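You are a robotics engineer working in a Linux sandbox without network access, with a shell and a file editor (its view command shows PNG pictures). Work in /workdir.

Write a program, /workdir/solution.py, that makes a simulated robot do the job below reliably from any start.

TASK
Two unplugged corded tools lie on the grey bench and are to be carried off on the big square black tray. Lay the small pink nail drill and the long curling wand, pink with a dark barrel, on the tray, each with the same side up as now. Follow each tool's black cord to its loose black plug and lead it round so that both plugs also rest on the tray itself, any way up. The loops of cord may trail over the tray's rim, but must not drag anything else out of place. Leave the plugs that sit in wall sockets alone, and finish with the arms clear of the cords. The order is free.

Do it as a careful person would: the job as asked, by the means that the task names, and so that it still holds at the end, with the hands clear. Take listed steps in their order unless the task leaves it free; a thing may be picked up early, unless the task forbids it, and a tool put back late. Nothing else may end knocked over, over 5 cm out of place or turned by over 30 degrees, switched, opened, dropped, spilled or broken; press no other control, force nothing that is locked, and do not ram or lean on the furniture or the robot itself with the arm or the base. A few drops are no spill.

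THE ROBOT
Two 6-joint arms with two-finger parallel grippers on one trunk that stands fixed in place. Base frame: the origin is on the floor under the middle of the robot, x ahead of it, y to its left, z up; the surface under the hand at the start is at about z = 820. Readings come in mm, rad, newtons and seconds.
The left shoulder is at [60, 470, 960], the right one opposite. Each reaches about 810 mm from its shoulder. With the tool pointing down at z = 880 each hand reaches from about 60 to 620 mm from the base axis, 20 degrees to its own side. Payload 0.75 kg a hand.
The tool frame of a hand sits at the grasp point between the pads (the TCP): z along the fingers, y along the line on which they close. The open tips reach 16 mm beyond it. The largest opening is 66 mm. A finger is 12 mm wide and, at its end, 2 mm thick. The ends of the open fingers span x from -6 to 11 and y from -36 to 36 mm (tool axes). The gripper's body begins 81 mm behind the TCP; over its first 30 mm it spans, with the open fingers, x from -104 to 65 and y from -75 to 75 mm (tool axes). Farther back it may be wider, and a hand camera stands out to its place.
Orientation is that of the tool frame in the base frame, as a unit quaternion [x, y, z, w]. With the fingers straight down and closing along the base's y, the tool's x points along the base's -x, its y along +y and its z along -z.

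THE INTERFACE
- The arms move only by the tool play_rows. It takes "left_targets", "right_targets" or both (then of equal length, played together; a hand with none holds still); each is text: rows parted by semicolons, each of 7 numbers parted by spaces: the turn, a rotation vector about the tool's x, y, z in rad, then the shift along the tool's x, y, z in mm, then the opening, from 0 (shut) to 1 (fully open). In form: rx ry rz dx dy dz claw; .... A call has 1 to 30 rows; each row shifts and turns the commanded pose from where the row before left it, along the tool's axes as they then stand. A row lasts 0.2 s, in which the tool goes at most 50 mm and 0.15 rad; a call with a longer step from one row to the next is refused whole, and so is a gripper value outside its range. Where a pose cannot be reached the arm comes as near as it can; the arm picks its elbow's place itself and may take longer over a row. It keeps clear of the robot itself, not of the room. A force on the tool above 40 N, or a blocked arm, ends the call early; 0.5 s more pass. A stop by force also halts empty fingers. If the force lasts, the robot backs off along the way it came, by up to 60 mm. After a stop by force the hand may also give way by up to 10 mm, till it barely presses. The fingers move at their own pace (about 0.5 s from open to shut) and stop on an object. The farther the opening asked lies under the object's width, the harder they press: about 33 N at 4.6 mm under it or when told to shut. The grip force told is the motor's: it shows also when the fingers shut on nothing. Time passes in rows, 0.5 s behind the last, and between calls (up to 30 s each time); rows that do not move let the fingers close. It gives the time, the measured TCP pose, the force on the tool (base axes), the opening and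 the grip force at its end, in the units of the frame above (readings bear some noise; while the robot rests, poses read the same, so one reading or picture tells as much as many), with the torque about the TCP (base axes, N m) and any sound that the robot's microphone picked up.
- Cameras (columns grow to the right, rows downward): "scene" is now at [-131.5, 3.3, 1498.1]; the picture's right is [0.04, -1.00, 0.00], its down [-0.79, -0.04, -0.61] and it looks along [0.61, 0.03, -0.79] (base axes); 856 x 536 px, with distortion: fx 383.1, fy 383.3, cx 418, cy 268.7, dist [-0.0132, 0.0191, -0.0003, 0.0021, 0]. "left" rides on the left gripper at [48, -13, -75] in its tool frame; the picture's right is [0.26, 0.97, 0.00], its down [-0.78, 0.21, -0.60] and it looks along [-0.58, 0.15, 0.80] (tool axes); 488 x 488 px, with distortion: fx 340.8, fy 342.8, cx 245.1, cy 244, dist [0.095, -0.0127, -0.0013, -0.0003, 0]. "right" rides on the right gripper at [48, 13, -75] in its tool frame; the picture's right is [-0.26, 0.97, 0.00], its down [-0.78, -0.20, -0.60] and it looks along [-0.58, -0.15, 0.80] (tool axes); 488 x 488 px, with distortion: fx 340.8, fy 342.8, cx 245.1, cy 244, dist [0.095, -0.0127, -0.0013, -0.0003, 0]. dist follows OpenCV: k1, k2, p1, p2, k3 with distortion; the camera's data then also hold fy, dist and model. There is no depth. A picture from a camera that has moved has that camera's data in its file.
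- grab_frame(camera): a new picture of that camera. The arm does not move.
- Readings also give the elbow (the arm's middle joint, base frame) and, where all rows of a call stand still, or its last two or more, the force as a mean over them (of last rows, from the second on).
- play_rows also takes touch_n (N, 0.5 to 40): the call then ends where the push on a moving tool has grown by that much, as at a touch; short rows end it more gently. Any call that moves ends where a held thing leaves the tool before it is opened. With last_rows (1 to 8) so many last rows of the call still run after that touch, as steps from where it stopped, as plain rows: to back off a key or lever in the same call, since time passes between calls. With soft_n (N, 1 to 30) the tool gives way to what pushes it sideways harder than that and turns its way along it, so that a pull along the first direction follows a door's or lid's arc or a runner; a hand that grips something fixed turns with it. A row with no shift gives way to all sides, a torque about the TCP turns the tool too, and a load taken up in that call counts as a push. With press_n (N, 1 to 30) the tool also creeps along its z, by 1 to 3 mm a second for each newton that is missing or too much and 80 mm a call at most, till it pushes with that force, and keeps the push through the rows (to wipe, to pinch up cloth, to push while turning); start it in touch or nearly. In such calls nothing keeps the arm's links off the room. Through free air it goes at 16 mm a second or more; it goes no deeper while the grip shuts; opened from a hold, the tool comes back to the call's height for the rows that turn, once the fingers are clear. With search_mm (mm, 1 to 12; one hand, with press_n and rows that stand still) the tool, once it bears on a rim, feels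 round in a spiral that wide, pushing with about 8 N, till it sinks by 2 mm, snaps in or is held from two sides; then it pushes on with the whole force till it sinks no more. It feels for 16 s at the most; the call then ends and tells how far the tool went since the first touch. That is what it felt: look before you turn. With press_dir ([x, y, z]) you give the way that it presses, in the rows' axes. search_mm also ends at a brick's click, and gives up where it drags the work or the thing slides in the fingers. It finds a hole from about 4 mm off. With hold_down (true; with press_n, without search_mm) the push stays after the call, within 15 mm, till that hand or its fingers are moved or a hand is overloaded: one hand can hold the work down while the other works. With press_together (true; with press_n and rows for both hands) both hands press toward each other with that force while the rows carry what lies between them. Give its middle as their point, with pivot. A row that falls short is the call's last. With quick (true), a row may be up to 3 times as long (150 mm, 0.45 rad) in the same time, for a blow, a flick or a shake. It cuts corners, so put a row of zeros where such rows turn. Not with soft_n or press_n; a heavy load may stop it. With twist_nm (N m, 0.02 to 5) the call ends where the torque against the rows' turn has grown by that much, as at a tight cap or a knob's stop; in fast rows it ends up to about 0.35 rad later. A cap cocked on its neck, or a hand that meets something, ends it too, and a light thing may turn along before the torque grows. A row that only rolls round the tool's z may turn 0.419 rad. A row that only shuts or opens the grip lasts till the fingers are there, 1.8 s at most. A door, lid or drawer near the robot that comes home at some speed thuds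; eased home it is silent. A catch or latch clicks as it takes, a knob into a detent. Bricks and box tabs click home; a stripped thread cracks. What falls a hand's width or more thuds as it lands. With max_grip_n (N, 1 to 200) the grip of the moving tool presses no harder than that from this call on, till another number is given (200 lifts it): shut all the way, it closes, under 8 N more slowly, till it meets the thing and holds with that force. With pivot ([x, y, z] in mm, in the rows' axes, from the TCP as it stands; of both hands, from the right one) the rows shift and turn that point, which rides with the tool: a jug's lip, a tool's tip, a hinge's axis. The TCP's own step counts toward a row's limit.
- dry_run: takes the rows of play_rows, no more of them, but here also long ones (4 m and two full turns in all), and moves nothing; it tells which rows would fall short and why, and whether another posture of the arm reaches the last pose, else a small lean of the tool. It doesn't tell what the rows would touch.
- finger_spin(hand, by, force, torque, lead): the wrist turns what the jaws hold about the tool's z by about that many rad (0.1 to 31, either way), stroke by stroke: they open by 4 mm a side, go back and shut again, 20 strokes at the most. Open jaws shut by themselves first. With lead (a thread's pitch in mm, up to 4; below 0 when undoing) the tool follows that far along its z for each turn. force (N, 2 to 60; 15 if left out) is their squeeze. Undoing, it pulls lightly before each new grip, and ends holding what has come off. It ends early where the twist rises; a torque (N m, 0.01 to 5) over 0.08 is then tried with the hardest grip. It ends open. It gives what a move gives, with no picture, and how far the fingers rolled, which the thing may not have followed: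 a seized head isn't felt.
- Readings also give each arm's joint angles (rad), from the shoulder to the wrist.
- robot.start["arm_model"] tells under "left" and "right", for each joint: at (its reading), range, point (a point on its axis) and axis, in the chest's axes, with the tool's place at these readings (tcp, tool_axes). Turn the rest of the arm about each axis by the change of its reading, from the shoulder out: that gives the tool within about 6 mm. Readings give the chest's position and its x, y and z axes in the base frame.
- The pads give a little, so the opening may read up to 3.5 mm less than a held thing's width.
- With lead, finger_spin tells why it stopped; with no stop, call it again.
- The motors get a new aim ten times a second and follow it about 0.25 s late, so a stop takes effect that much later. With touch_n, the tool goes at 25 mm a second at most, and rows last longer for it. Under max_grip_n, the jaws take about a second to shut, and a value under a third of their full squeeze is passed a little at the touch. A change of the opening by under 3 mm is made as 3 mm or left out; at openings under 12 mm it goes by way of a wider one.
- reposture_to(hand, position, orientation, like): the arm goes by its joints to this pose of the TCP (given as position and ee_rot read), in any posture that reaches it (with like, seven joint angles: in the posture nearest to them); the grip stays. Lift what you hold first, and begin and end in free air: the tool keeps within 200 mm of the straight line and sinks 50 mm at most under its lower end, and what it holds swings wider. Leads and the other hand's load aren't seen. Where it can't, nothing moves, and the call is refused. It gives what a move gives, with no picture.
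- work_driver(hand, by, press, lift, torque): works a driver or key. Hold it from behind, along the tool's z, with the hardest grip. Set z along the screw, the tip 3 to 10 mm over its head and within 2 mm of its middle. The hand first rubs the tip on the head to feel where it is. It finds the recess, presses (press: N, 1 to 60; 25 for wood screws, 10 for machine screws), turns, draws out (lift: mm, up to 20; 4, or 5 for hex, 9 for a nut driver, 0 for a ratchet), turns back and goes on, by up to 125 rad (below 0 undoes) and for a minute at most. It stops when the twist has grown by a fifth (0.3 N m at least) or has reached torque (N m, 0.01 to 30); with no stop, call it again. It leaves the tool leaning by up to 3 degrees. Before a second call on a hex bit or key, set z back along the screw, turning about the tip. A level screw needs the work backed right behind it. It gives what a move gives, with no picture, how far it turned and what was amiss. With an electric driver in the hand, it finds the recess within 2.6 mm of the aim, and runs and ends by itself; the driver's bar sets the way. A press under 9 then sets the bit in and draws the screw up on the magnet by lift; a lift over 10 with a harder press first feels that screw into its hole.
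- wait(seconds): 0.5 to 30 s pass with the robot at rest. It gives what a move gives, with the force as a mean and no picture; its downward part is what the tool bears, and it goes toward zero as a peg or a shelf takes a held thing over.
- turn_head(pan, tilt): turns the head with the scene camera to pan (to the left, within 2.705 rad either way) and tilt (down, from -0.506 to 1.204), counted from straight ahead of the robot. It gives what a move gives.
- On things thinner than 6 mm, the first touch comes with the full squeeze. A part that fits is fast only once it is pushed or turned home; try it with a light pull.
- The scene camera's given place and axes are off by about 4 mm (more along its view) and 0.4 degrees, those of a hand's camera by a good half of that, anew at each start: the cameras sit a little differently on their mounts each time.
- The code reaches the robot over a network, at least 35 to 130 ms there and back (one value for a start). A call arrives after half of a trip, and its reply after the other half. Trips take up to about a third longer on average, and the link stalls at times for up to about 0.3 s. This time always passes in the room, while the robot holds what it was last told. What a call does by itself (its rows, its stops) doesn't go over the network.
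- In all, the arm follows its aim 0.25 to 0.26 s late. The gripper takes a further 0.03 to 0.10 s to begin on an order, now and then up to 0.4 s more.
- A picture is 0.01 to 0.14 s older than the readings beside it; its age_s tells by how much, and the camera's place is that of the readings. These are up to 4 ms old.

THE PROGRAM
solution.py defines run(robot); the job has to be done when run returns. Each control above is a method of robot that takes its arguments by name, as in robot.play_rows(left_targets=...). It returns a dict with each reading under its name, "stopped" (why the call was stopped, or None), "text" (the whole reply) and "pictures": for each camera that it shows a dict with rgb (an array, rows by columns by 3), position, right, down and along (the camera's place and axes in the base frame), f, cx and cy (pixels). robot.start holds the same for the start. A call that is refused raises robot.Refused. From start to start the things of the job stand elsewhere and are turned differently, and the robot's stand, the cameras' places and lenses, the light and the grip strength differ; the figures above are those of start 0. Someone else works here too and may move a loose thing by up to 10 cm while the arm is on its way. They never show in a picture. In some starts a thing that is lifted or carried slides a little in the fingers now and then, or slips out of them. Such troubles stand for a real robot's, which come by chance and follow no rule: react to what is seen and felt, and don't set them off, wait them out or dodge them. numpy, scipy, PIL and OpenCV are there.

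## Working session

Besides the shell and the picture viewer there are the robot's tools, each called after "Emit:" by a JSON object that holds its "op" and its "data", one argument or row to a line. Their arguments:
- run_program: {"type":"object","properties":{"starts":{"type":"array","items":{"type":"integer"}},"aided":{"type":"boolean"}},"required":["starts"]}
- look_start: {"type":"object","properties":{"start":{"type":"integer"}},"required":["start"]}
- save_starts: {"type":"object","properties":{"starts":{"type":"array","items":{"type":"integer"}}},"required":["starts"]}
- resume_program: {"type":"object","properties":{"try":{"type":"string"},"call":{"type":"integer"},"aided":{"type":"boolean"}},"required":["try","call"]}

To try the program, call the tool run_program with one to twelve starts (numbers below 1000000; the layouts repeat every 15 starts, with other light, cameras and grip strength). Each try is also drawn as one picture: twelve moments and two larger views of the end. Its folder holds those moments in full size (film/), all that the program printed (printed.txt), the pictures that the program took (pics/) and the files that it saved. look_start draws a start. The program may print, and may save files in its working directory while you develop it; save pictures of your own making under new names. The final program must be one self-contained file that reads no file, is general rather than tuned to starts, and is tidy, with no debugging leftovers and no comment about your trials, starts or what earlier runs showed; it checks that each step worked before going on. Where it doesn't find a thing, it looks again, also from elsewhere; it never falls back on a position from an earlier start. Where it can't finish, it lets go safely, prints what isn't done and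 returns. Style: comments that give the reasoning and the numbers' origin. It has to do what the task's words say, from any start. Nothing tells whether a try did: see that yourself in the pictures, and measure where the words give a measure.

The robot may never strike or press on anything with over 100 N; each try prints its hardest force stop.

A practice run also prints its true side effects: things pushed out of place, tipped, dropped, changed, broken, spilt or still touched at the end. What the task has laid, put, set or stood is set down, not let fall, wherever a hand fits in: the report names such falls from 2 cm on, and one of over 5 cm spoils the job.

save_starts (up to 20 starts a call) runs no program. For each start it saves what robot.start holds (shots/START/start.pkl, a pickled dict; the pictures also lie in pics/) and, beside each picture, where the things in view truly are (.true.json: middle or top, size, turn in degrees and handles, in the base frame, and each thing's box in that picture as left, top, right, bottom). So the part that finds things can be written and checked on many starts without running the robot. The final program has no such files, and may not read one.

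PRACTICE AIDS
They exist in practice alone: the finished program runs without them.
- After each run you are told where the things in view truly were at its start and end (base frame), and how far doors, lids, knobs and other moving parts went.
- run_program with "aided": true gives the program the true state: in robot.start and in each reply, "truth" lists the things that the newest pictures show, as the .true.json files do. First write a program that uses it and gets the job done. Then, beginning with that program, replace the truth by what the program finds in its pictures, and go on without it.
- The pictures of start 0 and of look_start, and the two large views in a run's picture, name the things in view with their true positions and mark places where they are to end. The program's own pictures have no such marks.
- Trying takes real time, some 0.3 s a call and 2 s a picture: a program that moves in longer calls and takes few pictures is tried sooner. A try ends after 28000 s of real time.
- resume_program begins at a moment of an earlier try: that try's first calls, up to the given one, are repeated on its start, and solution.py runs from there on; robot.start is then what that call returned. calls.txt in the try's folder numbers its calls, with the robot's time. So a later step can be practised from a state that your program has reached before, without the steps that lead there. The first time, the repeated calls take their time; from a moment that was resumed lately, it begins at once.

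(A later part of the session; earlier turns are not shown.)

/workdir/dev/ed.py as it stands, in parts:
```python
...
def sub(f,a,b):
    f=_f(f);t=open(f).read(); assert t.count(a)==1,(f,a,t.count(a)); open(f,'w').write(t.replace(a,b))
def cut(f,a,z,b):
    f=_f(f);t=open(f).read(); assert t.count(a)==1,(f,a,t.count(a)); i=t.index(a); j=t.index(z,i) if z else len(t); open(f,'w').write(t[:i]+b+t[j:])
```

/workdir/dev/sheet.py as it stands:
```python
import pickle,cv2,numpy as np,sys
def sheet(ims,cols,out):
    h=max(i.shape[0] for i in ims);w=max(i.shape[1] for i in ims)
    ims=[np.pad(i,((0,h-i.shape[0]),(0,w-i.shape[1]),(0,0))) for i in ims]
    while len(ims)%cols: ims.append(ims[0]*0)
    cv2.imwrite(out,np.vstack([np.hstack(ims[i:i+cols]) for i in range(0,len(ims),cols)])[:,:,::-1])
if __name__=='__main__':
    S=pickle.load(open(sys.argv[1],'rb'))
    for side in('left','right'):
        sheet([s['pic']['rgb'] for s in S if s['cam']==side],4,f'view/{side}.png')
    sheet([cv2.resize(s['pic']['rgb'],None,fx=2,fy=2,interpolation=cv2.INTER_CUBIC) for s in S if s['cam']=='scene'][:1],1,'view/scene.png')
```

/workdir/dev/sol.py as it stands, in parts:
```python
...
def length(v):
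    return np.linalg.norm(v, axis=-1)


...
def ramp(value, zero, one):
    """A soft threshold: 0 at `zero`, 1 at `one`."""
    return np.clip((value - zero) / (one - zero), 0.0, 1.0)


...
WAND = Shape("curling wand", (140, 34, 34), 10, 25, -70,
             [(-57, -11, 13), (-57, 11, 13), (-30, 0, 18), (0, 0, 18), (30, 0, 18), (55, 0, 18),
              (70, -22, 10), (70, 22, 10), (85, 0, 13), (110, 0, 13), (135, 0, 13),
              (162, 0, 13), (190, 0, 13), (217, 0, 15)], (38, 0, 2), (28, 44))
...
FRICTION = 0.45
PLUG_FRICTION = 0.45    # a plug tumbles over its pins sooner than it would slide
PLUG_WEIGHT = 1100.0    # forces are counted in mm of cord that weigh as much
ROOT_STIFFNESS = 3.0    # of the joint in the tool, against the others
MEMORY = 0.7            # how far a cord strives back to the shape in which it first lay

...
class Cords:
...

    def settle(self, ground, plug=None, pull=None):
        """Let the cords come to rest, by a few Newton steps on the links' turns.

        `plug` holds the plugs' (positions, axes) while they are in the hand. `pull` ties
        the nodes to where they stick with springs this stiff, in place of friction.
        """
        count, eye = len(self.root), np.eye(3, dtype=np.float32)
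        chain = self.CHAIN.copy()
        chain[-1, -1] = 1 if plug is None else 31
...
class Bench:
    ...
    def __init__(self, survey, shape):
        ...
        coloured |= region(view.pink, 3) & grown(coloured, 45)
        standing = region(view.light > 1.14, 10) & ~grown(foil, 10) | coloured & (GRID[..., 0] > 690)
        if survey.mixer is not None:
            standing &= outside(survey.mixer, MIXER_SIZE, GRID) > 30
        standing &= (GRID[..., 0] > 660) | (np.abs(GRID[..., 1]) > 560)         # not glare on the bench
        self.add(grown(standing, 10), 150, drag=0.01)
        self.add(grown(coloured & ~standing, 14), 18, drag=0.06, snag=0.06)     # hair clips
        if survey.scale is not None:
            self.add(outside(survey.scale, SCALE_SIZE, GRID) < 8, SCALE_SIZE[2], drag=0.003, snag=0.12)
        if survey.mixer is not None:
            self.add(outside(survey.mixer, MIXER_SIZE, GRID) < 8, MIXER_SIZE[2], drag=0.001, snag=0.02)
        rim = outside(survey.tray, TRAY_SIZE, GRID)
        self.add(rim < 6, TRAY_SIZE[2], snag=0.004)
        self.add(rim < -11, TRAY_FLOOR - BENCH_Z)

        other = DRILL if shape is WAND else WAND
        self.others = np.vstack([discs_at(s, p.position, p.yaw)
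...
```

```bash
cd /workdir/dev && cat parts/75_plan.py
```

```text
# ---------------------------------------------------------------- planning
# Costs are rough risks: about 1 for any move at all, 10 for a sure failure.

# A move is a row of numbers: which end of the cord (0 tool, 1 plug) and which arm; whether
# the hand is turned by half a turn, and whether the thing goes the long way round; the
# fingers' lean along the thing, and across it at the start and at the goal; the goal; the
# heights over the start, midway and over the goal; the midway point's shift and extra turn.
(END, SIDE, FLIP, LONG_WAY, PITCH, ROLL, GOAL_ROLL, GOAL_X, GOAL_Y, GOAL_YAW,
 LIFT, VIA_Z, DESCENT, VIA_X, VIA_Y, VIA_YAW) = range(16)
MUTATION = np.array([[0, 0, 0, 0, .05, .02, .02, 5, 5, .05, 20, 25, 10, 25, 25, .15],
                     [0, 0, 0, 0, .08, .04, .06, 12, 12, .25, 35, 40, 25, 40, 40, .3]])
CLEARANCE = 62.0    # lifts a thing's underside over the tallest of the others, 45 mm
HOVER = np.array([25.0, 0.0, -100.0])   # from here, in its own axes, the hand has a thing in full view
BASE_EDGE = 200.0   # a loop that comes nearer than this touches the robot's base


def hand_paths(tray, shape, positions, yaws, moves, spacing=None, count=None):
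    """The TCP's positions and axes along each move of things that lie at these poses."""
    m = moves.T
    spin = wrap(m[GOAL_YAW] - yaws)
    spin = spin - 2 * np.pi * np.sign(spin) * m[LONG_WAY]
    goal = np.stack([m[GOAL_X], m[GOAL_Y], np.zeros_like(spin)], -1)
    # A thing that is held rolled lands on one foot, some 20 mm from its middle.
    goal[:, 2] = (np.where(outside(tray, TRAY_SIZE, goal) < 0, TRAY_FLOOR, BENCH_Z) + shape.rest
                  + 20 * np.abs(m[GOAL_ROLL]))
    start, goal = positions + turn_z(yaws) @ shape.grasp, goal + turn_z(yaws + spin) @ shape.grasp
    ends = np.stack([np.c_[start, yaws, m[ROLL]], np.c_[goal, yaws + spin, m[GOAL_ROLL]]], 1)
    corners = np.array([[1, 0], [1, 0], [0.5, 0.5], [0, 1], [0, 1]]) @ ends
    corners[:, 1:4, 2] += moves[:, [LIFT, VIA_Z, DESCENT]]
    corners[:, 2, [0, 1, 3]] += moves[:, [VIA_X, VIA_Y, VIA_YAW]]
    legs = np.diff(corners, axis=1)
    spans = length(legs * (1, 1, 1, 110, 110)) + 1e-6
    count = count or int(spans.sum(1).max() / spacing) + 2
    run = np.outer(spans.sum(1), np.linspace(0, 1, count))[..., None] - (np.cumsum(spans, 1) - spans)[:, None]
    path = corners[:, :1] + np.clip(run / spans[:, None], 0, 1) @ legs
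    held = turn(np.outer(m[PITCH], (0, 1, 0))) @ turn_z(np.pi * m[FLIP]) @ DOWN
    axes = turn_z(path[..., 3]) @ turn(path[..., 4:] * (1, 0, 0)) @ held[:, None]
    return path[..., :3], within_reach(m[SIDE][:, None], path[..., :3], axes)


class Futures(Cords):
    """Cords, each with the poses of its two ends and the moves that led there."""

    FIELDS = Cords.FIELDS + ("places", "yaws", "moves", "cost")

    def __init__(self, shape, poses, points):
        super().__init__(shape, poses[0], points)
        self.places = np.array([[pose.position for pose in poses]])
        self.yaws = np.array([[pose.yaw for pose in poses]])
        self.moves, self.cost = np.zeros((1, 0, 16)), np.zeros(1)

    def feelers(self):
        """Points every half link along the cords; the last is at the plug's underside."""
        nodes = self.nodes()
        points = np.repeat(nodes, 2, 1)[:, :-1]
        points[:, 1::2] = (nodes[:, 1:] + nodes[:, :-1]) / 2
        points[:, -1, 2] -= self.radii[-1] - CORD_RADIUS
        return points


class Planner:
    """Searches for up to three moves that bring one tool and its plug onto the tray."""

    def __init__(self, survey, shape, first_rest, rng, wand=None):
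        """`wand` is where the wand is going to lie, if the drill goes first."""
        self.shapes, self.tray, self.wand = (shape, PLUG), survey.tray, wand
        self.bench, self.front_edge = Bench(survey, shape), survey.front_edge
        self.rng = rng
        self.goes_first = not all(survey.on_tray(DRILL if shape is WAND else WAND))
        self.done = np.array(survey.on_tray(shape))
        poses = survey.tools[shape], survey.plugs[shape]
        self.now = now = Futures(shape, poses, self.bench.cord_points(shape))
        first = first_rest.setdefault(shape, now.rest)
        now.rest = np.float32(turn(MEMORY * turn_between(now.rest, first)) @ now.rest)
        for _ in range(3):
            now.settle(self.bench.ground, pull=np.float32(30))
        now.stuck = now.nodes()[..., :2]

    def random_moves(self, end, count, staging):
        """Moves onto the tray or, for staging, to some other place on the bench."""
        rng, moves = self.rng, np.zeros((count, 16))
        shape, m = self.shapes[end], moves.T

        def sometimes(share, values):
            return values * (rng.random(values.shape[-1]) < share)

        m[END], m[SIDE], m[FLIP] = end, rng.choice([-1, 1], count), rng.choice(2, count)
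        m[LONG_WAY], m[GOAL_YAW] = rng.random(count) < 0.12, rng.uniform(-np.pi, np.pi, count)
        m[PITCH] = rng.normal(0, 0.3 - 0.1 * end, count)
        for column in (ROLL, GOAL_ROLL):
            m[column] = sometimes(0.3, rng.uniform(-0.26, 0.26, count))
        m[[LIFT, VIA_Z]] = CLEARANCE + sometimes(0.4 + 0.4 * end, rng.uniform(0, 160 + 140 * end, (2, count)))
        m[DESCENT] = CLEARANCE + sometimes(0.4, rng.random(count) * (m[VIA_Z] - CLEARANCE))
        m[[VIA_X, VIA_Y, VIA_YAW]] = sometimes(0.6, rng.normal(0, (80, 80, 0.4), (count, 3)).T)
        goals = self.tray.place(rng.uniform(-110, 110, (count, 3)))
        if staging:
            goals = (self.now.places[0, end] * 2 + self.tray.position) / 3 + rng.normal(0, 120, (count, 3))
        elif shape is WAND:     # it only fits along a diagonal; its middle is 80 mm up its axis
            m[GOAL_YAW] = self.tray.yaw + (rng.choice(4, count) + 0.5) * np.pi / 2 + rng.normal(0, 0.08, count)
            goals = (self.tray.position - along(m[GOAL_YAW]) * rng.normal(80, 10, (count, 1))
                     + rng.normal(0, 7, (count, 3)))
        moves[:, [GOAL_X, GOAL_Y]] = goals[:, :2]
        return moves

    def goal_cost(self, futures, end, moves):
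        """Is there room for the thing, and for the fingers beside it, where it is to go?"""
        shape, goals, yaws = self.shapes[end], moves[:, [GOAL_X, GOAL_Y, END]] * (1, 1, 0), moves[:, GOAL_YAW]
        discs = discs_at(shape, goals, yaws)
        margin = tray_margin(self.tray, shape, discs)
        cost = np.where(margin > 0, 5 * ramp(margin, 18 + 14 * end, 0) ** 2, np.inf)
        free = ((self.bench.room[cell_of(discs)] - discs[..., 2]).min(-1) > 12)
        cost[free] = 0.0
        fingers = [shape.grasp * (1, 0, 0) + (0, side * (shape.size[1] / 2 + 6), 9) for side in (-1, 1)]
        bulk = np.hstack([discs, fingers @ turn_z(yaws).swapaxes(1, 2) + goals[:, None]])
        partner = discs_at(self.shapes[1 - end], futures.places[:, 1 - end], futures.yaws[:, 1 - end])
        room = np.minimum(gaps(bulk, partner), gaps(bulk, self.bench.others)).min(1)
        if self.wand is not None:
            room = np.minimum(room, gaps(bulk, discs_at(WAND, self.wand.position, self.wand.yaw)).min(1) - 6)
        on_cord = ramp(gaps(discs, self.bench.other_cord).min(1), 12, -4)
        return cost + np.where(room > -4, 5 * ramp(room, 20, -4) ** 2, np.inf) + 2.5 * on_cord

    def hand_cost(self, futures, end, moves, count):
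        """Can the arm make the move, with a sound grasp and without touching anything?"""
        shape, yaws = self.shapes[end], futures.yaws[:, end]
        positions, axes = hand_paths(self.tray, shape, futures.places[:, end], yaws, moves, count=count)
        turned = axes @ axes[:, :1].swapaxes(-1, -2)
        lean, roll = np.arccos(-axes[:, [0, -1], 2, 2].clip(-1, 1)), np.abs(axes[:, [0, -1], 2, 1])
        dip = np.abs((turned[:, -1, 2] * along(yaws)).sum(-1))
        cost = strain(moves[:, SIDE, None], positions, axes) + (0.8 * lean ** 2 + 8 * ramp(lean, 0.7, 1.0)).sum(1)
        # A tool has to land nearly level, or it tips over; a plug may land any way up.
        limits = {DRILL: (0.26, 0.1), WAND: (0.2, 0.04), PLUG: (0.6, 0.6)}[shape]
        cost += ((roll / limits[0]) ** 2).sum(1) * 0.7 + (dip / limits[1]) ** 2
        if count == 2:
            return cost
        hovers = positions[:, [0, -1]] + axes[:, [0, -1]] @ HOVER
        hands = (np.hstack([positions, hovers])[:, :, None]
                 + HAND_POINTS @ np.hstack([axes, axes[:, [0, -1]]]).swapaxes(-1, -2))
        underside = (shape.discs * (1, 1, 0) - shape.rest * UP - shape.grasp) @ turn_z(yaws).swapaxes(1, 2)
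        load = positions[:, :, None] + underside[:, None] @ turned.swapaxes(-1, -2)
        aloft = positions[..., 2] > positions[:, [0, -1], 2].max(1, keepdims=True) + CLEARANCE - 8
        cost += self.bench.bumping(hands, 10) + self.bench.bumping(load + ~aloft[..., None, None] * 1e3 * UP, 18)
        # Should it slip, it had better fall a short way, and onto the bare bench.
        height = positions[..., 2].max(1) - positions[:, 0, 2] - CLEARANCE
        return (cost + (0.002 if end else 0.008) * height
                + 3 * ramp(positions[..., 0] - self.front_edge, 70, 0).mean(1)
                + 30 * self.bench.drag[cell_of(positions)].mean(1)
                + 0.0005 * length(np.diff(positions, axis=1)).sum(1))

    def advance(self, futures, end, moves):
        """Play these moves on the model, in place, and add what they cost."""
        shape, bench, f = self.shapes[end], self.bench, futures
        f.cost = f.cost + 1 + self.goal_cost(f, end, moves) + self.hand_cost(f, end, moves, 14)
        f.moves = np.hstack([f.moves, moves[:, None]])
        positions, axes = hand_paths(self.tray, shape, f.places[:, end], f.yaws[:, end], moves, count=32)
        turned = axes @ axes[:, :1].swapaxes(-1, -2)
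        point, frame = (f.nodes()[:, -1], f.frames[:, -1]) if end else (f.root, f.root_axes)
        points = np.float32(positions + (turned @ (point - positions[:, 0])[:, None, :, None])[..., 0])
        frames = np.float32(turned @ frame[:, None])
        tool, before, plug_before = discs_at(self.shapes[0], f.places[:, 0], f.yaws[:, 0]), f.feelers(), f.nodes()[:, -1]
        # A cord that crosses its tool may run under it, and would then lever it over.
        f.cost += 4 * end * ramp(gaps(as_discs(before[:, 4:]), tool).min(1), 0, -8)
        for k in range(1, 32):
            if not end:
                f.root, f.root_axes = points[:, k], frames[:, k]
            f.settle(bench.ground, (points[:, k], frames[:, k]) if end else None)
            after = f.feelers()
            f.cost += bench.rubbing(before, after)
            if end:     # the cord must not sweep its own tool along
                low = ramp(after[:, 4::2, 2] - BENCH_Z, 45, 25) * (gaps(as_discs(after[:, 4::2]), tool[:, ::2]) < 8)
                f.cost += 0.02 * (low * length(after - before)[:, 4::2]).max(1)
            f.cost += 0.1 * ramp(after[..., 0].min(1), BASE_EDGE, BASE_EDGE - 100) * (k > 16)
            f.cost += 0.2 * ramp(length(f.moments()[:, 1:]).max(1), 9e4, 2e5) + ramp(f.tension[:, 8], 900, 3000)
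            before = after
        # Measured: from a moment of about 50 000 on, the cord turns a tool that is let go.
        moments = f.moments()
        f.cost += 2 * ramp(np.abs(moments[:, 0, 2]) / (1.4 if self.shapes[0] is WAND else 1), 2e4, 7e4) ** 2
        f.cost += 2 * ramp(length(moments[:, -1]), 2e4, 1e5) * end
        for _ in range(3):
            f.settle(bench.ground)
        f.cost += bench.rubbing(before, f.feelers())
        if not end:
            f.places[:, 0, :2], f.yaws[:, 0] = moves[:, [GOAL_X, GOAL_Y]], moves[:, GOAL_YAW]
            f.cost += ramp(length(f.nodes()[:, -1] - plug_before), 15, 120)
        f.places[:, 1, :2] += (f.nodes()[:, -1] - plug_before)[:, :2]
        f.yaws[:, 1] = heading(f.frames[:, -1, :, 0])
        f.cost += self.resting_cost(f)
        return f

    def resting_cost(self, futures):
        """What is amiss with the way in which cord and plug lie after a move."""
        feelers, plug = futures.feelers(), futures.places[:, 1]
        tool = discs_at(self.shapes[0], futures.places[:, 0], futures.yaws[:, 0])
        cord = as_discs(feelers)
        return (1.0 * ramp(gaps(cord[:, 4:], tool).min(1), 10, -5)
                + 1.5 * ramp(length((feelers[:, :-6] - plug[:, None])[..., :2]).min(1), 50, 25)
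                + (2.0 if self.goes_first else 0.7) * ramp(gaps(cord, self.bench.others).min(1), 25, 0)
                + 0.5 * ramp(gaps(cord, self.bench.other_cord).min(1), 25, 5)
                + 4.0 * ramp(plug[:, 0] - min(self.front_edge + 30, self.now.places[0, 1, 0] - 5), 0, -25))

    def final_cost(self, futures):
        """What is amiss if this is how the pair is left."""
        nodes = np.hstack([futures.places[:, :1], futures.nodes()])
        nearest = nodes[:, 1:, 0].min(1) - BASE_EDGE
        cost = 4 * ramp(nearest, 75, 0) ** 2 + 3 * ramp(nearest, 0, -100)
        cost += ramp(nodes[..., 2].max(1) - BENCH_Z, 80, 200)       # a high arch may yet fall over
        inside = ramp(outside(self.tray, TRAY_SIZE, nodes), 10, -20)
        cost += 0.05 * inside.sum(1)
        if self.goes_first:     # the wand parts the tray: its own plug goes right, the drill left
            origin, yaw = ((self.wand.position[None], np.array([self.wand.yaw])) if self.wand is not None
                           else (futures.places[:, 0], futures.yaws[:, 0]))
            left = along(yaw + np.pi / 2) * np.sign(np.cos(yaw))[:, None]
            offset = ((nodes - origin[:, None]) * left[:, None]).sum(-1)
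            trespass = inside * (ramp(offset, 10, 50) if self.shapes[0] is WAND else ramp(offset, 50, 10))
            cost += 0.35 * trespass.sum(1) + 2 * trespass[:, [0, -1]].sum(1)
        return cost

    def missing(self, futures):
        """For each future and each end of the cord, how surely it is not yet on the tray."""
        off = np.stack([ramp(tray_margin(self.tray, shape, discs_at(shape, futures.places[:, end],
                                                                    futures.yaws[:, end])), 6, -12)
                        for end, shape in enumerate(self.shapes)], 1)
        moved = (futures.moves[..., END, None] == (0, 1)).any(1)
        unchanged = length(futures.places - self.now.places) < 8
        return np.where(moved, off, np.where(self.done, off * ~unchanged, 1.0))

    def total(self, futures):
        return np.nan_to_num(futures.cost + self.final_cost(futures) + 8 * self.missing(futures).sum(1),
                             nan=1e6, posinf=1e6)

    def branch(self, parents, end, staging, count):
        """So many futures one move on, sifted by the cheap tests first; or None."""
        moves = self.random_moves(end, 120 * count, staging)
        index = self.rng.integers(len(parents.cost), size=len(moves))
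        cost = 0.6 * self.rng.gumbel(size=len(moves))       # keeps the choice varied
        tests = ((self.goal_cost, 30), (lambda *a: self.hand_cost(*a, 2), 4), (lambda *a: self.hand_cost(*a, 14), 1))
        for test, keep in tests:
            cost = cost + test(SimpleNamespace(places=parents.places[index], yaws=parents.yaws[index]), end, moves)
            best = np.argsort(cost)[:min(keep * count, (cost < 20).sum())]
            cost, moves, index = cost[best], moves[best], index[best]
            if not len(best):
                return None
        return self.advance(parents.take(index), end, moves)

    def replay(self, plans):
        """Play whole plans, all with the same order of ends, each on a slightly different cord."""
        futures = self.now.take(np.zeros(len(plans), int))
        futures.stiffness *= np.float32(self.rng.lognormal(0, 0.3, len(plans)))
        futures.rest = np.float32(turn(self.rng.normal(0, 0.04, (len(plans), LINKS, 3))) @ futures.rest)
        for moves in plans.swapaxes(0, 1):
            self.advance(futures, int(moves[0, END]), moves)
        return futures

    def polish(self, plans):
        """Vary good plans, and return (cost, plan) of the one that fares best on average."""
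        for _ in range(2):
            varied = plans[self.rng.integers(len(plans), size=60)]
            varied += self.rng.normal(size=varied.shape) * MUTATION[plans[0, :, END].astype(int)] * (
                self.rng.random(varied.shape) < 0.5)
            varied[..., LIFT:DESCENT + 1] = np.maximum(varied[..., LIFT:DESCENT + 1], CLEARANCE)
            plans = np.vstack([plans, varied])
            plans = plans[np.argsort(self.total(self.replay(plans)))[:8]]
        costs = self.total(self.replay(np.repeat(plans, 6, 0))).reshape(-1, 6).mean(1)
        return costs.min(), plans[costs.argmin()]

    def search(self):
        """(cost, moves) of the best plan found; no moves if the pair is best left as it is."""
        found, level = [], [self.now]
        bound = self.total(self.now)[0]
        for _ in range(3):
            children = []
            for parents in level:
                order = parents.moves[0, :, END].tolist()
                lacking = self.missing(parents).min(0) > 0.9
                for end, staging in ((0, False), (1, False), (0, True), (1, True)):
                    left = lacking[1 - end] + int(staging)
                    if (len(order) + 1 + left > 3 or parents.cost.min() + 1.4 * (1 + left) > bound
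                            or staging and (end in order or not lacking[end])):
                        continue
                    futures = self.branch(parents, end, staging, 130 if lacking[end] and not staging else 70)
                    if futures is None:
                        continue
                    if not left:
                        totals = self.total(futures)
                        found.append((totals.min(), futures.moves[np.argsort(totals)[:8]]))
                        bound = min(bound, totals.min())
                    promise = futures.cost + 0.3 * self.final_cost(futures) + 2 * self.missing(futures).sum(1)
                    children.append(futures.take(np.argsort(promise)[:12]))
            level = sorted(children, key=lambda f: (self.missing(f).min(0) > 0.9).sum())
        found.sort(key=lambda entry: entry[0])
        note("found", [(round(float(c), 1), p[0, :, END].astype(int).tolist()) for c, p in found])  #DEV
        results = [self.polish(plans) for cost, plans in found[:2] if cost < bound + 1]
        return min(results + [(self.total(self.now)[0], [])], key=lambda entry: entry[0])
```

```bash
cd /workdir/dev && cat parts/80_arm.py parts/90_job.py parts/99_dev.py; cat build.py ed.py rs.py why.py ev.py
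```

```text
# ---------------------------------------------------------------- moving the arms

FULL_OPENING = 66.0
ROW_TURN = 0.14         # a row may turn by 0.15 rad at most
PARK = np.array([260.0, 0.0, 160.0])    # from the shoulder: there the arm hides none of the things


class Stopped(Exception):
    pass


class Arm:
    """Rows are steps from the commanded pose, so that is kept here beside the measured one."""

    def __init__(self, robot, side):
        self.robot, self.side, self.name = robot, side, "left" if side > 0 else "right"
        self.read(robot.start)
        self.aim, self.aim_axes, self.opening = self.position, self.axes, FULL_OPENING

    def read(self, reply):
        self.position = np.array(reply[self.name + "_position"], float)
        self.axes = Rotation.from_quat(reply[self.name + "_ee_rot"]).as_matrix()
        self.width = reply[self.name + "_grip_width"]
        self.reply = reply  #DEV

    def play(self, rows):
        for first in range(0, len(rows), 30):
            text = ";".join(" ".join("%.5f" % value for value in (*row, self.opening / FULL_OPENING))
                            for row in rows[first:first + 30])
            reply = self.robot.play_rows(**{self.name + "_targets": text})
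            self.read(reply)
            note("   ", self.name, reply["time_s"], self.aim.round(), (self.position - self.aim).round(1), "F", reply[self.name + "_force"], "w", self.width, "q", np.array(reply[self.name + "_joint angles"]), reply["stopped"] or "")  #DEV
            if reply["stopped"]:
                self.stop(reply["stopped"])
        # The soft joints give by up to 35 mm and 0.06 rad; much more is a pose out of reach.
        if (length(self.position - self.aim) > 55
                or Rotation.from_matrix(self.axes.T @ self.aim_axes).magnitude() > 0.2):
            self.stop("the arm fell short")

    def stop(self, reason):
        self.aim, self.aim_axes = self.position, self.axes
        raise Stopped(reason)

    def follow(self, positions, axes, step):
        """Go through these poses, by at most `step` mm a row."""
        rows = []
        for position, frame in zip(positions, axes):
            spin, shift = Rotation.from_matrix(self.aim_axes.T @ frame).as_rotvec(), position - self.aim
            count = int(max(length(spin) / ROW_TURN, length(shift) / step) - 1e-3) + 1
            rows += [(*spin / count, *shift @ self.aim_axes @ turn(spin * k / count) / count)
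                     for k in range(count)]
            self.aim, self.aim_axes = position, frame
        self.play(rows)

    def arrive(self, position, axes, step):
        """Go on downward to a pose. The arm trails its aim by the same few mm as long as
        it keeps its direction, so the aim is set off by that much."""
        self.follow([position + self.aim - self.position], [axes], step)

    def swing(self, position, axes):
        """Go straight through free air, turning the way round that the wrist's roll allows."""
        change, ways = axes @ self.aim_axes.T, []
        short = np.arctan2(change[1, 0] - change[0, 1], change[0, 0] + change[1, 1])
        for spin in (short, short - np.copysign(2 * np.pi, short)):
            tilt = Rotation.from_matrix(turn_z(-spin) @ change).as_rotvec()
            count = int(max((abs(spin) + length(tilt)) / ROW_TURN, length(position - self.aim) / 40)) + 2
            shares = np.linspace(0, 1, count)
            positions = self.aim + np.outer(shares, position - self.aim)
            frames = turn_z(shares * spin) @ turn(np.outer(shares, tilt)) @ self.aim_axes
            ways.append((positions[1:], within_reach(self.side, positions, frames)[1:]))
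        self.follow(*min(ways, key=lambda way: posture(self.side, *way)[3].max()), 40)

    def set_opening(self, opening):
        self.opening = min(opening, FULL_OPENING)
        self.play([(0.0,) * 6] * 2)

    def park(self):
        """Draw the empty fingers out along themselves, rise and go to the parking place."""
        place = shoulder_of(self.side) + PARK
        for _ in range(3):
            try:
                if self.aim[2] < BENCH_Z + 110:
                    back = self.aim - np.outer((45, 90), self.aim_axes[:, 2]) + np.outer((0, 45), UP)
                    self.follow(back, [self.aim_axes, within_reach(self.side, back[1], self.aim_axes)], 25)
                self.opening = FULL_OPENING
                self.swing(place, DOWN)
                return
            except Stopped:
                continue
        # Elbow up, facing ahead, with the wrist bent down and unturned.
        self.read(self.robot.reposture_to(hand=self.name, position=place.tolist(), orientation=[0, 1, 0, 0],
                                          like=[0, -0.3, 0, 1.7, 0, 1.7, 0]))
        self.aim, self.aim_axes = self.position, self.axes
# ---------------------------------------------------------------- the job

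HEAD_POSES = ((0.0, 0.88), (0.2, 0.98), (-0.2, 0.98), (0.0, 0.75))  # the first shows the whole bench
MOST_ROUNDS = 18    # four moves do the job if nothing goes wrong
NEAR = np.array([0.0, 0.0, -45.0])      # the fingertips are still just above the thing


class Job:
    def __init__(self, robot):
        self.robot = robot
        self.arms = {side: Arm(robot, side) for side in (1, -1)}
        self.rng = np.random.default_rng(0)
        self.survey = None
        self.greys = {}         # the bench's colour in each hand camera
        self.first_rest = {}    # the shapes in which the cords first lay
        self.expected, self.sighted, self.missed = {}, {}, []       # hints for the next survey
        self.wand_goal = None   # kept free while the drill goes first
        self.touch_ups = {WAND: 2, DRILL: 2}    # moves that may yet be spent on a loop alone

    def picture(self, camera):
        return shot(self.robot, camera)  #DEV
        return self.robot.grab_frame(camera=camera)["pictures"][camera]

    def look(self):
        """Park the arms and survey the bench, from other head poses too if a thing is missing."""
        self.park()
        self.survey = None
        for pan, tilt in HEAD_POSES:
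            self.robot.turn_head(pan=pan, tilt=tilt)
            try:
                self.survey = Survey(self.picture("scene"), self.expected, self.sighted, self.missed)
                break
            except NotFound:
                if (pan, tilt) == HEAD_POSES[-1]:
                    raise
        survey = self.survey
        keep_survey(self)  #DEV
        self.sighted = {}
        self.expected = {shape: np.vstack([line, survey.plugs[shape].position])
                         for shape, line in survey.lines.items()}
        for arm in self.arms.values():
            if arm not in self.greys:
                self.greys[arm] = View(self.picture(arm.name), survey.bare_bench()).grey

    def park(self):
        for arm in self.arms.values():
            if length(arm.aim - shoulder_of(arm.side) - PARK) > 30:
                arm.park()

    def plan_for(self, shape):
        """(planner, moves) for this tool and its plug; no moves if nothing is left to do."""
        survey = self.survey
        if all(survey.on_tray(shape)):
            if survey.lines[shape][:, 0].min() > BASE_EDGE or not self.touch_ups[shape]:
                return None, []
            self.touch_ups[shape] -= 1
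        planner = Planner(survey, shape, self.first_rest, self.rng, self.wand_goal)
        cost, moves = planner.search()  #DEV
        note("PLAN", shape.name, cost, *["\n      %s" % m for m in moves])  #DEV
        return planner, moves  #DEV
        return planner, planner.search()[1]

    def plan(self):
        """The wand goes first, as it fits only along a diagonal, unless it would come to
        lie on the drill's cord."""
        if self.wand_goal is not None:
            planner, moves = self.plan_for(DRILL)
            if len(moves):
                return planner, moves
            self.wand_goal = None
        planner, moves = self.plan_for(WAND)
        if not len(moves):
            return self.plan_for(DRILL)
        goals = [Pose((m[GOAL_X], m[GOAL_Y], TRAY_FLOOR), m[GOAL_YAW]) for m in moves if not m[END]]
        if goals and DRILL not in self.first_rest:
            if gaps(discs_at(WAND, goals[-1].position, goals[-1].yaw), planner.bench.other_cord).min() < 15:
                self.wand_goal = goals[-1]
                return self.plan_for(DRILL)
        return planner, moves

    def grasp(self, arm, tool, shape, seen, move):
        """Take hold of a thing, with two looks on the way down. Returns its pose as this
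        arm's readings have it, or None if the plan has to be made anew."""
        def hand_for(pose):
            positions, axes = hand_paths(self.survey.tray, shape, pose.position[None], np.array([pose.yaw]),
                                         move[None], count=2)
            return positions[0, 0], axes[0, 0]

        def close_up(expected, spread):
            view = View(self.picture(arm.name), self.survey.bare_bench(), self.greys[arm])
            pose, match = plug_close_up(view, expected, spread) if shape is PLUG else tool_close_up(view, shape, expected)
            keep_close(shape, expected, pose, match, self.greys[arm])  #DEV
            # The silhouette's size is a poor measure of height, so it counts only in part.
            height = seen.position[2] + np.clip(0.4 * (pose.position[2] - seen.position[2]), -4, 6)
            return Pose(view.at_height(pose.position, height), pose.yaw) if match > 0.48 else None

        def differs(pose, other, distance):
            return length(pose.position - other.position) > distance or abs(wrap(pose.yaw - other.yaw)) > 0.33

        position, axes = hand_for(seen)
        hover = position + axes @ HOVER
        arm.swing(hover + 30 * UP, axes)
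        arm.follow([hover], [within_reach(arm.side, hover, axes)], 30)
        pose = close_up(seen, 16)
        if pose is None:
            if not any(length(seen.position - place) < 25 for place in self.missed):
                self.missed.append(seen.position)
                return None
            pose = seen     # the head has now seen it there twice; the grip will tell
        elif differs(pose, seen, 32):
            if shape is PLUG:
                self.sighted[tool] = pose
            return None
        position, axes = hand_for(pose)
        arm.arrive(position + axes @ NEAR, axes, 20)
        closer = close_up(pose, 5)
        if closer is not None and not differs(closer, pose, 14):
            pose = closer
        arm.arrive(*hand_for(pose), 15)
        arm.set_opening(0.0)
        if not shape.widths[0] < arm.width < shape.widths[1]:
            arm.set_opening(FULL_OPENING)
            return None
        return pose

    def set_down(self, arm, position, axes):
        """Lower the thing till it bears on what is under it, and let go."""
        arm.arrive(position - 3 * UP, axes, 10)
        arm.set_opening(arm.width + 16)     # no wider, for the neighbours' sake

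    def follow_tray(self, position, axes):
        """A pose of the hand, moved along with the tray if that has been shifted."""
        old = self.survey.tray
        new = self.survey.tray_in(self.picture("scene"))
        note("tray shift", new.position - old.position, new.yaw - old.yaw)  #DEV
        if length(new.position - old.position) < 12 or outside(old, TRAY_SIZE, position) > 0:
            return position, axes
        return new.place(old.local(position)), new.axes @ old.axes.T @ axes

    def carry(self, arm, positions, axes):
        """Take the held thing along a path and set it down; if the way is blocked, back."""
        way = positions[:, 2] > positions[-1, 2] + 30
        try:
            arm.follow(positions[way], axes[way], 25)
            goal, goal_axes = self.follow_tray(positions[-1], axes[-1])
            arm.follow([goal + (arm.aim[2] - goal[2]) * UP, goal + 22 * UP], [goal_axes] * 2, 20)
        except Stopped as stop:
            note("STOP", stop)  #DEV
            arm.set_opening(0.0)
            if arm.width < 15:      # it has slipped out
                return
            goal, goal_axes = positions[0], axes[0]
            reached = length(positions - arm.position).argmin()
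            arm.follow(positions[reached:0:-1], axes[reached:0:-1], 25)
        self.set_down(arm, goal, goal_axes)

    def perform(self, planner, move):
        end, arm = int(move[END]), self.arms[move[SIDE]]
        tool, shape = planner.shapes[0], planner.shapes[end]
        seen = (self.survey.tools, self.survey.plugs)[end][tool]
        keep_plan(planner, move)  #DEV
        pose = self.grasp(arm, tool, shape, seen, move)
        if pose is None:
            note("NO GRASP")  #DEV
            return
        self.expected[tool] = planner.advance(planner.now.take([0]), end, move[None]).nodes()[0]
        # The hand's and the head's views differ mostly by the arm's own error, which it
        # has at the goal as well.
        move = move.copy()
        move[[GOAL_X, GOAL_Y]] += np.clip(0.6 * (pose.position - seen.position)[:2], -9, 9)
        move[GOAL_YAW] += wrap(pose.yaw - seen.yaw)
        positions, axes = hand_paths(self.survey.tray, shape, pose.position[None], np.array([pose.yaw]),
                                     move[None], spacing=15)
        self.carry(arm, positions[0], axes[0])

    def let_go(self, arm):
        """After a stop: if the hand still holds something, lower it till it touches, then open."""
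        if arm.opening > 0:
            return
        if arm.width > 15 and arm.aim[2] > BENCH_Z + 40:
            with contextlib.suppress(Stopped):
                arm.follow([np.r_[arm.aim[:2], BENCH_Z + 30]], [arm.aim_axes], 8)
        with contextlib.suppress(Stopped):
            arm.set_opening(arm.width + 16)

    def work(self):
        """Go on till a survey shows nothing left to do. Returns what is not done."""
        self.look()
        for _ in range(MOST_ROUNDS):
            planner, moves = self.plan()
            if len(moves):
                try:
                    self.perform(planner, moves[0])
                except Stopped:
                    note("STOPPED")  #DEV
                    self.let_go(self.arms[moves[0][SIDE]])
                self.look()
            elif all(self.survey.on_tray(WAND) + self.survey.on_tray(DRILL)):
                break
        undone = []
        for shape, line in self.survey.lines.items():
            checks = zip(self.survey.on_tray(shape) + [line[:, 0].min() > BASE_EDGE - 10],
                         (" is not on the tray", "'s plug is not on the tray", "'s cord may touch the robot"))
            undone += ["the " + shape.name + fault for good, fault in checks if not good]
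        return undone


def run(robot):
    global SAVE; SAVE = True  #DEV
    job = Job(robot)
    try:
        undone = job.work()
    except NotFound as missing:
        undone = ["cannot find %s, so the job is left as it stands" % missing]
    except robot.Refused as refusal:
        undone = ["the robot refused a move (%s), so the job is left as it stands" % refusal]
        for arm in job.arms.values():
            with contextlib.suppress(robot.Refused):
                arm.aim, arm.aim_axes = arm.position, arm.axes
                job.let_go(arm)
                arm.park()
    print("Not done: " + "; ".join(undone) if undone else "Both tools and both plugs lie on the tray.")
#DEV-BEGIN
import pickle
LOG = []
SHOTS = []
def note(*a):
    np.set_printoptions(precision=2, suppress=True, linewidth=200)
    LOG.append(' '.join('%.2f' % x if isinstance(x, (float, np.floating)) else str(x) for x in a))
    if SAVE: open('log.txt', 'a').write(LOG[-1] + '\n')
SAVE = False
def dump(): pickle.dump(SHOTS, open('shots.pkl', 'wb'))
def flat(p): return np.r_[p.position, p.yaw, p.roll, p.dip]
def shot(robot, cam):
    r = robot.grab_frame(camera=cam)
    SHOTS.append(dict(tag='', cam=cam, pic=r['pictures'][cam], truth=r.get('truth')))
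    dump()
    return r['pictures'][cam]
def keep_survey(job):
    s = job.survey
    SHOTS[-1].update(tag='survey', expected={k.name: v for k, v in job.expected.items()}, sighted={k.name: flat(v) for k, v in job.sighted.items()}, missed=list(job.missed),
        tools={k.name: flat(v) for k, v in s.tools.items()}, plugs={k.name: flat(v) for k, v in s.plugs.items()}, lines={k.name: v for k, v in s.lines.items()}, tray=flat(s.tray))
    note('SURVEY', len(SHOTS) - 1, *[(k.name[:4], int(s.on_tray(k)[0]), int(s.on_tray(k)[1]), int(s.lines[k][:, 0].min())) for k in s.tools]); dump()
def keep_close(shape, expected, pose, match, grey):
    SHOTS[-1].update(tag='close', shape=shape.name, expected=flat(expected), pose=flat(pose), match=match, grey=grey)
    note('close', len(SHOTS) - 1, shape.name, (pose.position - expected.position).round(1), wrap(pose.yaw - expected.yaw), pose.roll, 'match', match); dump()
def keep_plan(planner, move):
    e = int(move[END]); f = planner.now.take([0])
    p = hand_paths(planner.tray, planner.shapes[e], f.places[:, e], f.yaws[:, e], move[None], count=20)[0][0]
    planner.advance(f, e, move[None])
    [s for s in SHOTS if s['tag'] == 'survey'][-1].update(move=move, tool=planner.shapes[0].name, path=p, future=np.vstack([f.root, f.nodes()[0]]), wand=None if planner.wand is None else flat(planner.wand)); dump()
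#DEV-END
import glob,re,sys
src=''.join(open(f).read().rstrip()+'\n\n\n' for f in sorted(glob.glob('/workdir/dev/parts/*.py')))
if 'final' in sys.argv:
    src=re.sub(r'#DEV-BEGIN.*?#DEV-END\n','',src,flags=re.S)
    src=''.join(l for l in src.splitlines(True) if '#DEV' not in l)
for f in sys.argv[1:]:
    if f.endswith('.py'): src+=open(f).read()
src=src.rstrip()+'\n';compile(src,'solution.py','exec');open('/workdir/solution.py','w').write(src);print(len(src.splitlines()),'lines')
import glob
def _f(f): return glob.glob('/workdir/dev/parts/%s*.py'%f)[0]
def sub(f,a,b):
    f=_f(f);t=open(f).read(); assert t.count(a)==1,(f,a,t.count(a)); open(f,'w').write(t.replace(a,b))
def cut(f,a,z,b):
    f=_f(f);t=open(f).read(); assert t.count(a)==1,(f,a,t.count(a)); i=t.index(a); j=t.index(z,i) if z else len(t); open(f,'w').write(t[:i]+b+t[j:])
# rebuild a Survey from a saved shot without tracing again
import os;os.environ['OMP_NUM_THREADS']=os.environ['OPENBLAS_NUM_THREADS']='1'
from data import *
from rv import m,SH,P
import cv2;cv2.setNumThreads(1)
np.set_printoptions(precision=2,suppress=True,linewidth=200)
def survey(s):
    o=m.Survey.__new__(m.Survey);G=m.GRID
    o.view=v=m.View(s['pic'],G[(G[...,0]>260)&(G[...,0]<700)&(abs(G[...,1])<540)][::13]+820*m.UP);o.find_boxes()
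    o.tools={SH[k]:P(f) for k,f in s['tools'].items()};o.plugs={SH[k]:P(f) for k,f in s['plugs'].items()};o.lines={SH[k]:f for k,f in s['lines'].items()}
    o.covered=np.max([cv2.dilate(v.mask(m.parts_of(k,p)),np.ones((3,3))) for k,p in o.tools.items()],0)
    return o
def again(s): return m.Survey(s['pic'],{SH[k]:v for k,v in s['expected'].items()},{SH[k]:P(v) for k,v in s['sighted'].items()},s['missed'])
import sys,linecache,collections,numpy as np
def why(m,P,plan,least=.3):
    """cost of a plan by source line"""
    acc=collections.OrderedDict()
    def val(fr):
        L=fr.f_locals
        if fr.f_code.co_name=='advance': return float(L['futures'].cost[0])
        return float(np.ravel(L['cost'])[0]) if 'cost' in L else 0.
    def tracer(fr,ev,arg):
        if fr.f_code.co_name not in('advance','hand_cost','goal_cost','final_cost','resting_cost','release_cost'): return None
        st=[val(fr),fr.f_lineno]
        def local(fr,ev,arg):
            v=val(fr) if ev=='line' or fr.f_code.co_name=='advance' else float(np.ravel(arg)[0])
            src=linecache.getline(fr.f_code.co_filename,st[1]).strip()
            if np.isfinite(v):
                if v!=st[0] and '_cost(' not in src:
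                    k=(step,fr.f_code.co_name[:4]+':'+(src.split('=',1)[-1].strip()[:34] if ev=='line' else 'rest'));acc[k]=acc.get(k,0)+v-st[0]
                st[0]=v
            st[1]=fr.f_lineno;return local
        return local
    f=P.now.take([0]);sys.settrace(tracer)
    for step,mv in enumerate(plan): P.advance(f,int(mv[0]),mv[None])
    step=9;t=P.total(f);sys.settrace(None)
    return '%.1f miss %s '%(t[0],P.missing(f)[0])+'; '.join('%d %s=%.1f'%(k[0],k[1],v) for k,v in acc.items() if abs(v)>least)
# truth-based summary of aided runs
from data import *
import re
def rot(a): a=np.radians(a);return np.array([[np.cos(a),-np.sin(a)],[np.sin(a),np.cos(a)]])
for pat in sys.argv[1:]:
  for d,S in shots('runs/'+pat):
    V=[s for s in S if s['tag']=='survey'];log=open('/workdir/runs/%s/log.txt'%d).read()
    out='%s moves %d nograsp %d stop %d |'%(d[9:],log.count('tray shift'),log.count('NO GRASP'),log.count('STOP'))
    if not V[0]['truth']: print(out);continue
    A,B=max([s['truth'] for s in S[:3]],key=len),V[-1]['truth'];T=tr(V[-1]);t=T['serving tray']
    for n,k in(('curling wand','W'),('nail drill','D'),('curling wand plug','wp'),('nail drill plug','dp')):
        if n not in T: out+=' %s ?'%k;continue
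        x=T[n];c=(np.array(x['centre'][:2])-t['centre'][:2])@rot(t['yaw'])
        out+=' %s m%d z%d t%d f%d;'%(k,145-abs(c).max(),x['centre'][2],x.get('tilt',0),x['foot_top_z'][0])
    A=[x for s in S[:3] for x in s['truth']]
    for y in B:
        a=[x for x in A if x['name']==y['name']]
        if a and y['name'] in('sectioning clip','colour scale','serving tray','colour mixer'):
            x=min(a,key=lambda x:np.linalg.norm(np.subtract(x['centre'],y['centre'])))
            dd=np.linalg.norm(np.subtract(x['centre'],y['centre']));da=(y['yaw']-x['yaw']+180)%360-180
            if dd>8 or abs(da)>5 or y.get('tilt',0)>10: out+=' [%s %dmm %d° t%d]'%(y['name'].split()[1],dd,da,y.get('tilt',0))
    print(out)
```

```bash
cd /workdir/dev && cat data.py t5.py rv.py && cat > e1.py <<'E'
from ed import *
sub('60','PLUG_FRICTION = 0.45 ','PLUG_FRICTION = 0.22 ')
sub('60','MEMORY = 0.7 ','MEMORY = 0.8 ')
sub('60','''    def settle(self''','''    def energy(self):
        """What the cords' bends have stored."""
        return (self.moments() ** 2).sum((1, 2)) / (2 * self.stiffness)

    def settle(self''')
sub('70','drag=0.003, snag=0.12','drag=0.003, snag=0.3')
cut('75','        # Measured: from a moment','        for _ in range(3):\n            f.settle(bench.ground)','''        f.cost += self.release_cost(f, end)
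''')
sub('75','''    def resting_cost(self''','''    def release_cost(self, futures, end):
        """Will the strained cord roll or turn its tool, or fling its plug, once that is let go?
        The limits are the model's figures at which the real cords begin to."""
        moments = futures.moments()
        roll, _, yaw = np.abs(moments[:, :1] @ futures.root_axes)[:, 0].T / (2 if self.shapes[0] is WAND else 1)
        cost = 3 * ramp(roll, 8e3, 3e4) ** 2
        cost += 2 * ramp(yaw, 2e4, 1e5) ** 2
        cost += 2 * ramp(length(moments[:, -1]), 2e4, 1e5) * end
        cost += (futures.energy() / 5e4) ** 2
        return cost

    def resting_cost(self''')
E
python e1.py && python build.py
```

```text
import pickle,glob,numpy as np,os,sys,types
def load_sol():
    src=''.join(open(f).read()+'\n\n' for f in sorted(glob.glob('/workdir/dev/parts/*.py')))
    open('/workdir/dev/sol.py','w').write(src.rstrip()+'\n')
    import sol; return sol
def shots(pat='runs/00[345]_*'):
    for d in sorted(glob.glob('/workdir/'+pat),key=lambda d:(int(d.split('start')[-1])%15,d)):
        if os.path.exists(d+'/shots.pkl'): yield d.split('/')[-1],pickle.load(open(d+'/shots.pkl','rb'))
def tr(s): return {t['name']:t for t in s['truth']}
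import os;os.environ['OMP_NUM_THREADS']=os.environ['OPENBLAS_NUM_THREADS']='1'
from data import *
import time,cv2,draw
from sheet import sheet
from multiprocessing import Pool
m=load_sol();cv2.setNumThreads(1)
def job(a):
    d,s=a;sv=m.Survey(s['pic']);m.LOG.clear();im=draw.top(m,sv.view);txt=d[9:];wand=None
    for sh in(m.WAND,m.DRILL):
        t=time.time();P=m.Planner(sv,sh,{},wand);c,plan=P.search()
        txt+=' | %.1f %s %s %.0fs'%(c,' '.join('%s%s%d'%('TP'[int(v[0])],'RL'[int(v[1]>0)],max(v[10:13])) for v in plan),m.LOG[-1][6:50],time.time()-t)
        f=draw.plan(m,sv,P,plan,im)
        wand=m.Pose(f.places[0,0],f.yaws[0,0])
    print(txt,flush=True);return draw.crop(im,d[9:],.75)
J=[(d,S[0]) for d,S in shots('runs/00[45]_*') if len(sys.argv)<2 or d[9:] in sys.argv[1:]]
sheet(Pool(2).map(job,J,1),4,'../view/a.png')
# review of runs: one strip of surveys a run, with the planned path and the predicted cord
from data import *
import cv2,draw
from sheet import sheet
m=load_sol();SH={s.name:s for s in(m.WAND,m.DRILL,m.PLUG)}
P=lambda f:m.Pose(f[:3],*f[3:])
def panel(s,txt,f):
    v=m.View(s['pic'],np.zeros((1,3)),np.ones(3,'f4'));im=draw.top(m,v)
    for n,col in(('nail drill',(255,0,0)),('curling wand',(0,200,0))):
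        draw.dots(m,v,im,s['lines'][n],col,1+(f<.8))
        for Q in m.parts_of(m.PLUG,P(s['plugs'][n])): draw.hull(m,v,im,Q,col)
    if 'move' in s:
        draw.dots(m,v,im,s['path']*(1,1,0)+(0,0,828),(255,255,0),2);draw.line(m,v,im,s['future'],(0,120,255),1)
        mv=s['move'];txt+=' %s%s%d'%('TP'[int(mv[0])],'RL'[int(mv[1]>0)],max(mv[10:13]))
    return draw.crop(im,txt,f)
if __name__=='__main__':
    cols=int(sys.argv[1]);ims=[]
    for pat in sys.argv[2:]:
        for d,S in shots('runs/'+pat):
            row=[panel(s,'%s #%d'%(d[9:],i),1900/cols/640) for i,s in enumerate(S) if s['tag']=='survey']
            ims+=row+[row[0]*0]*(-len(row)%cols)
    sheet(ims,cols,'../view/a.png')
1702 lines
```

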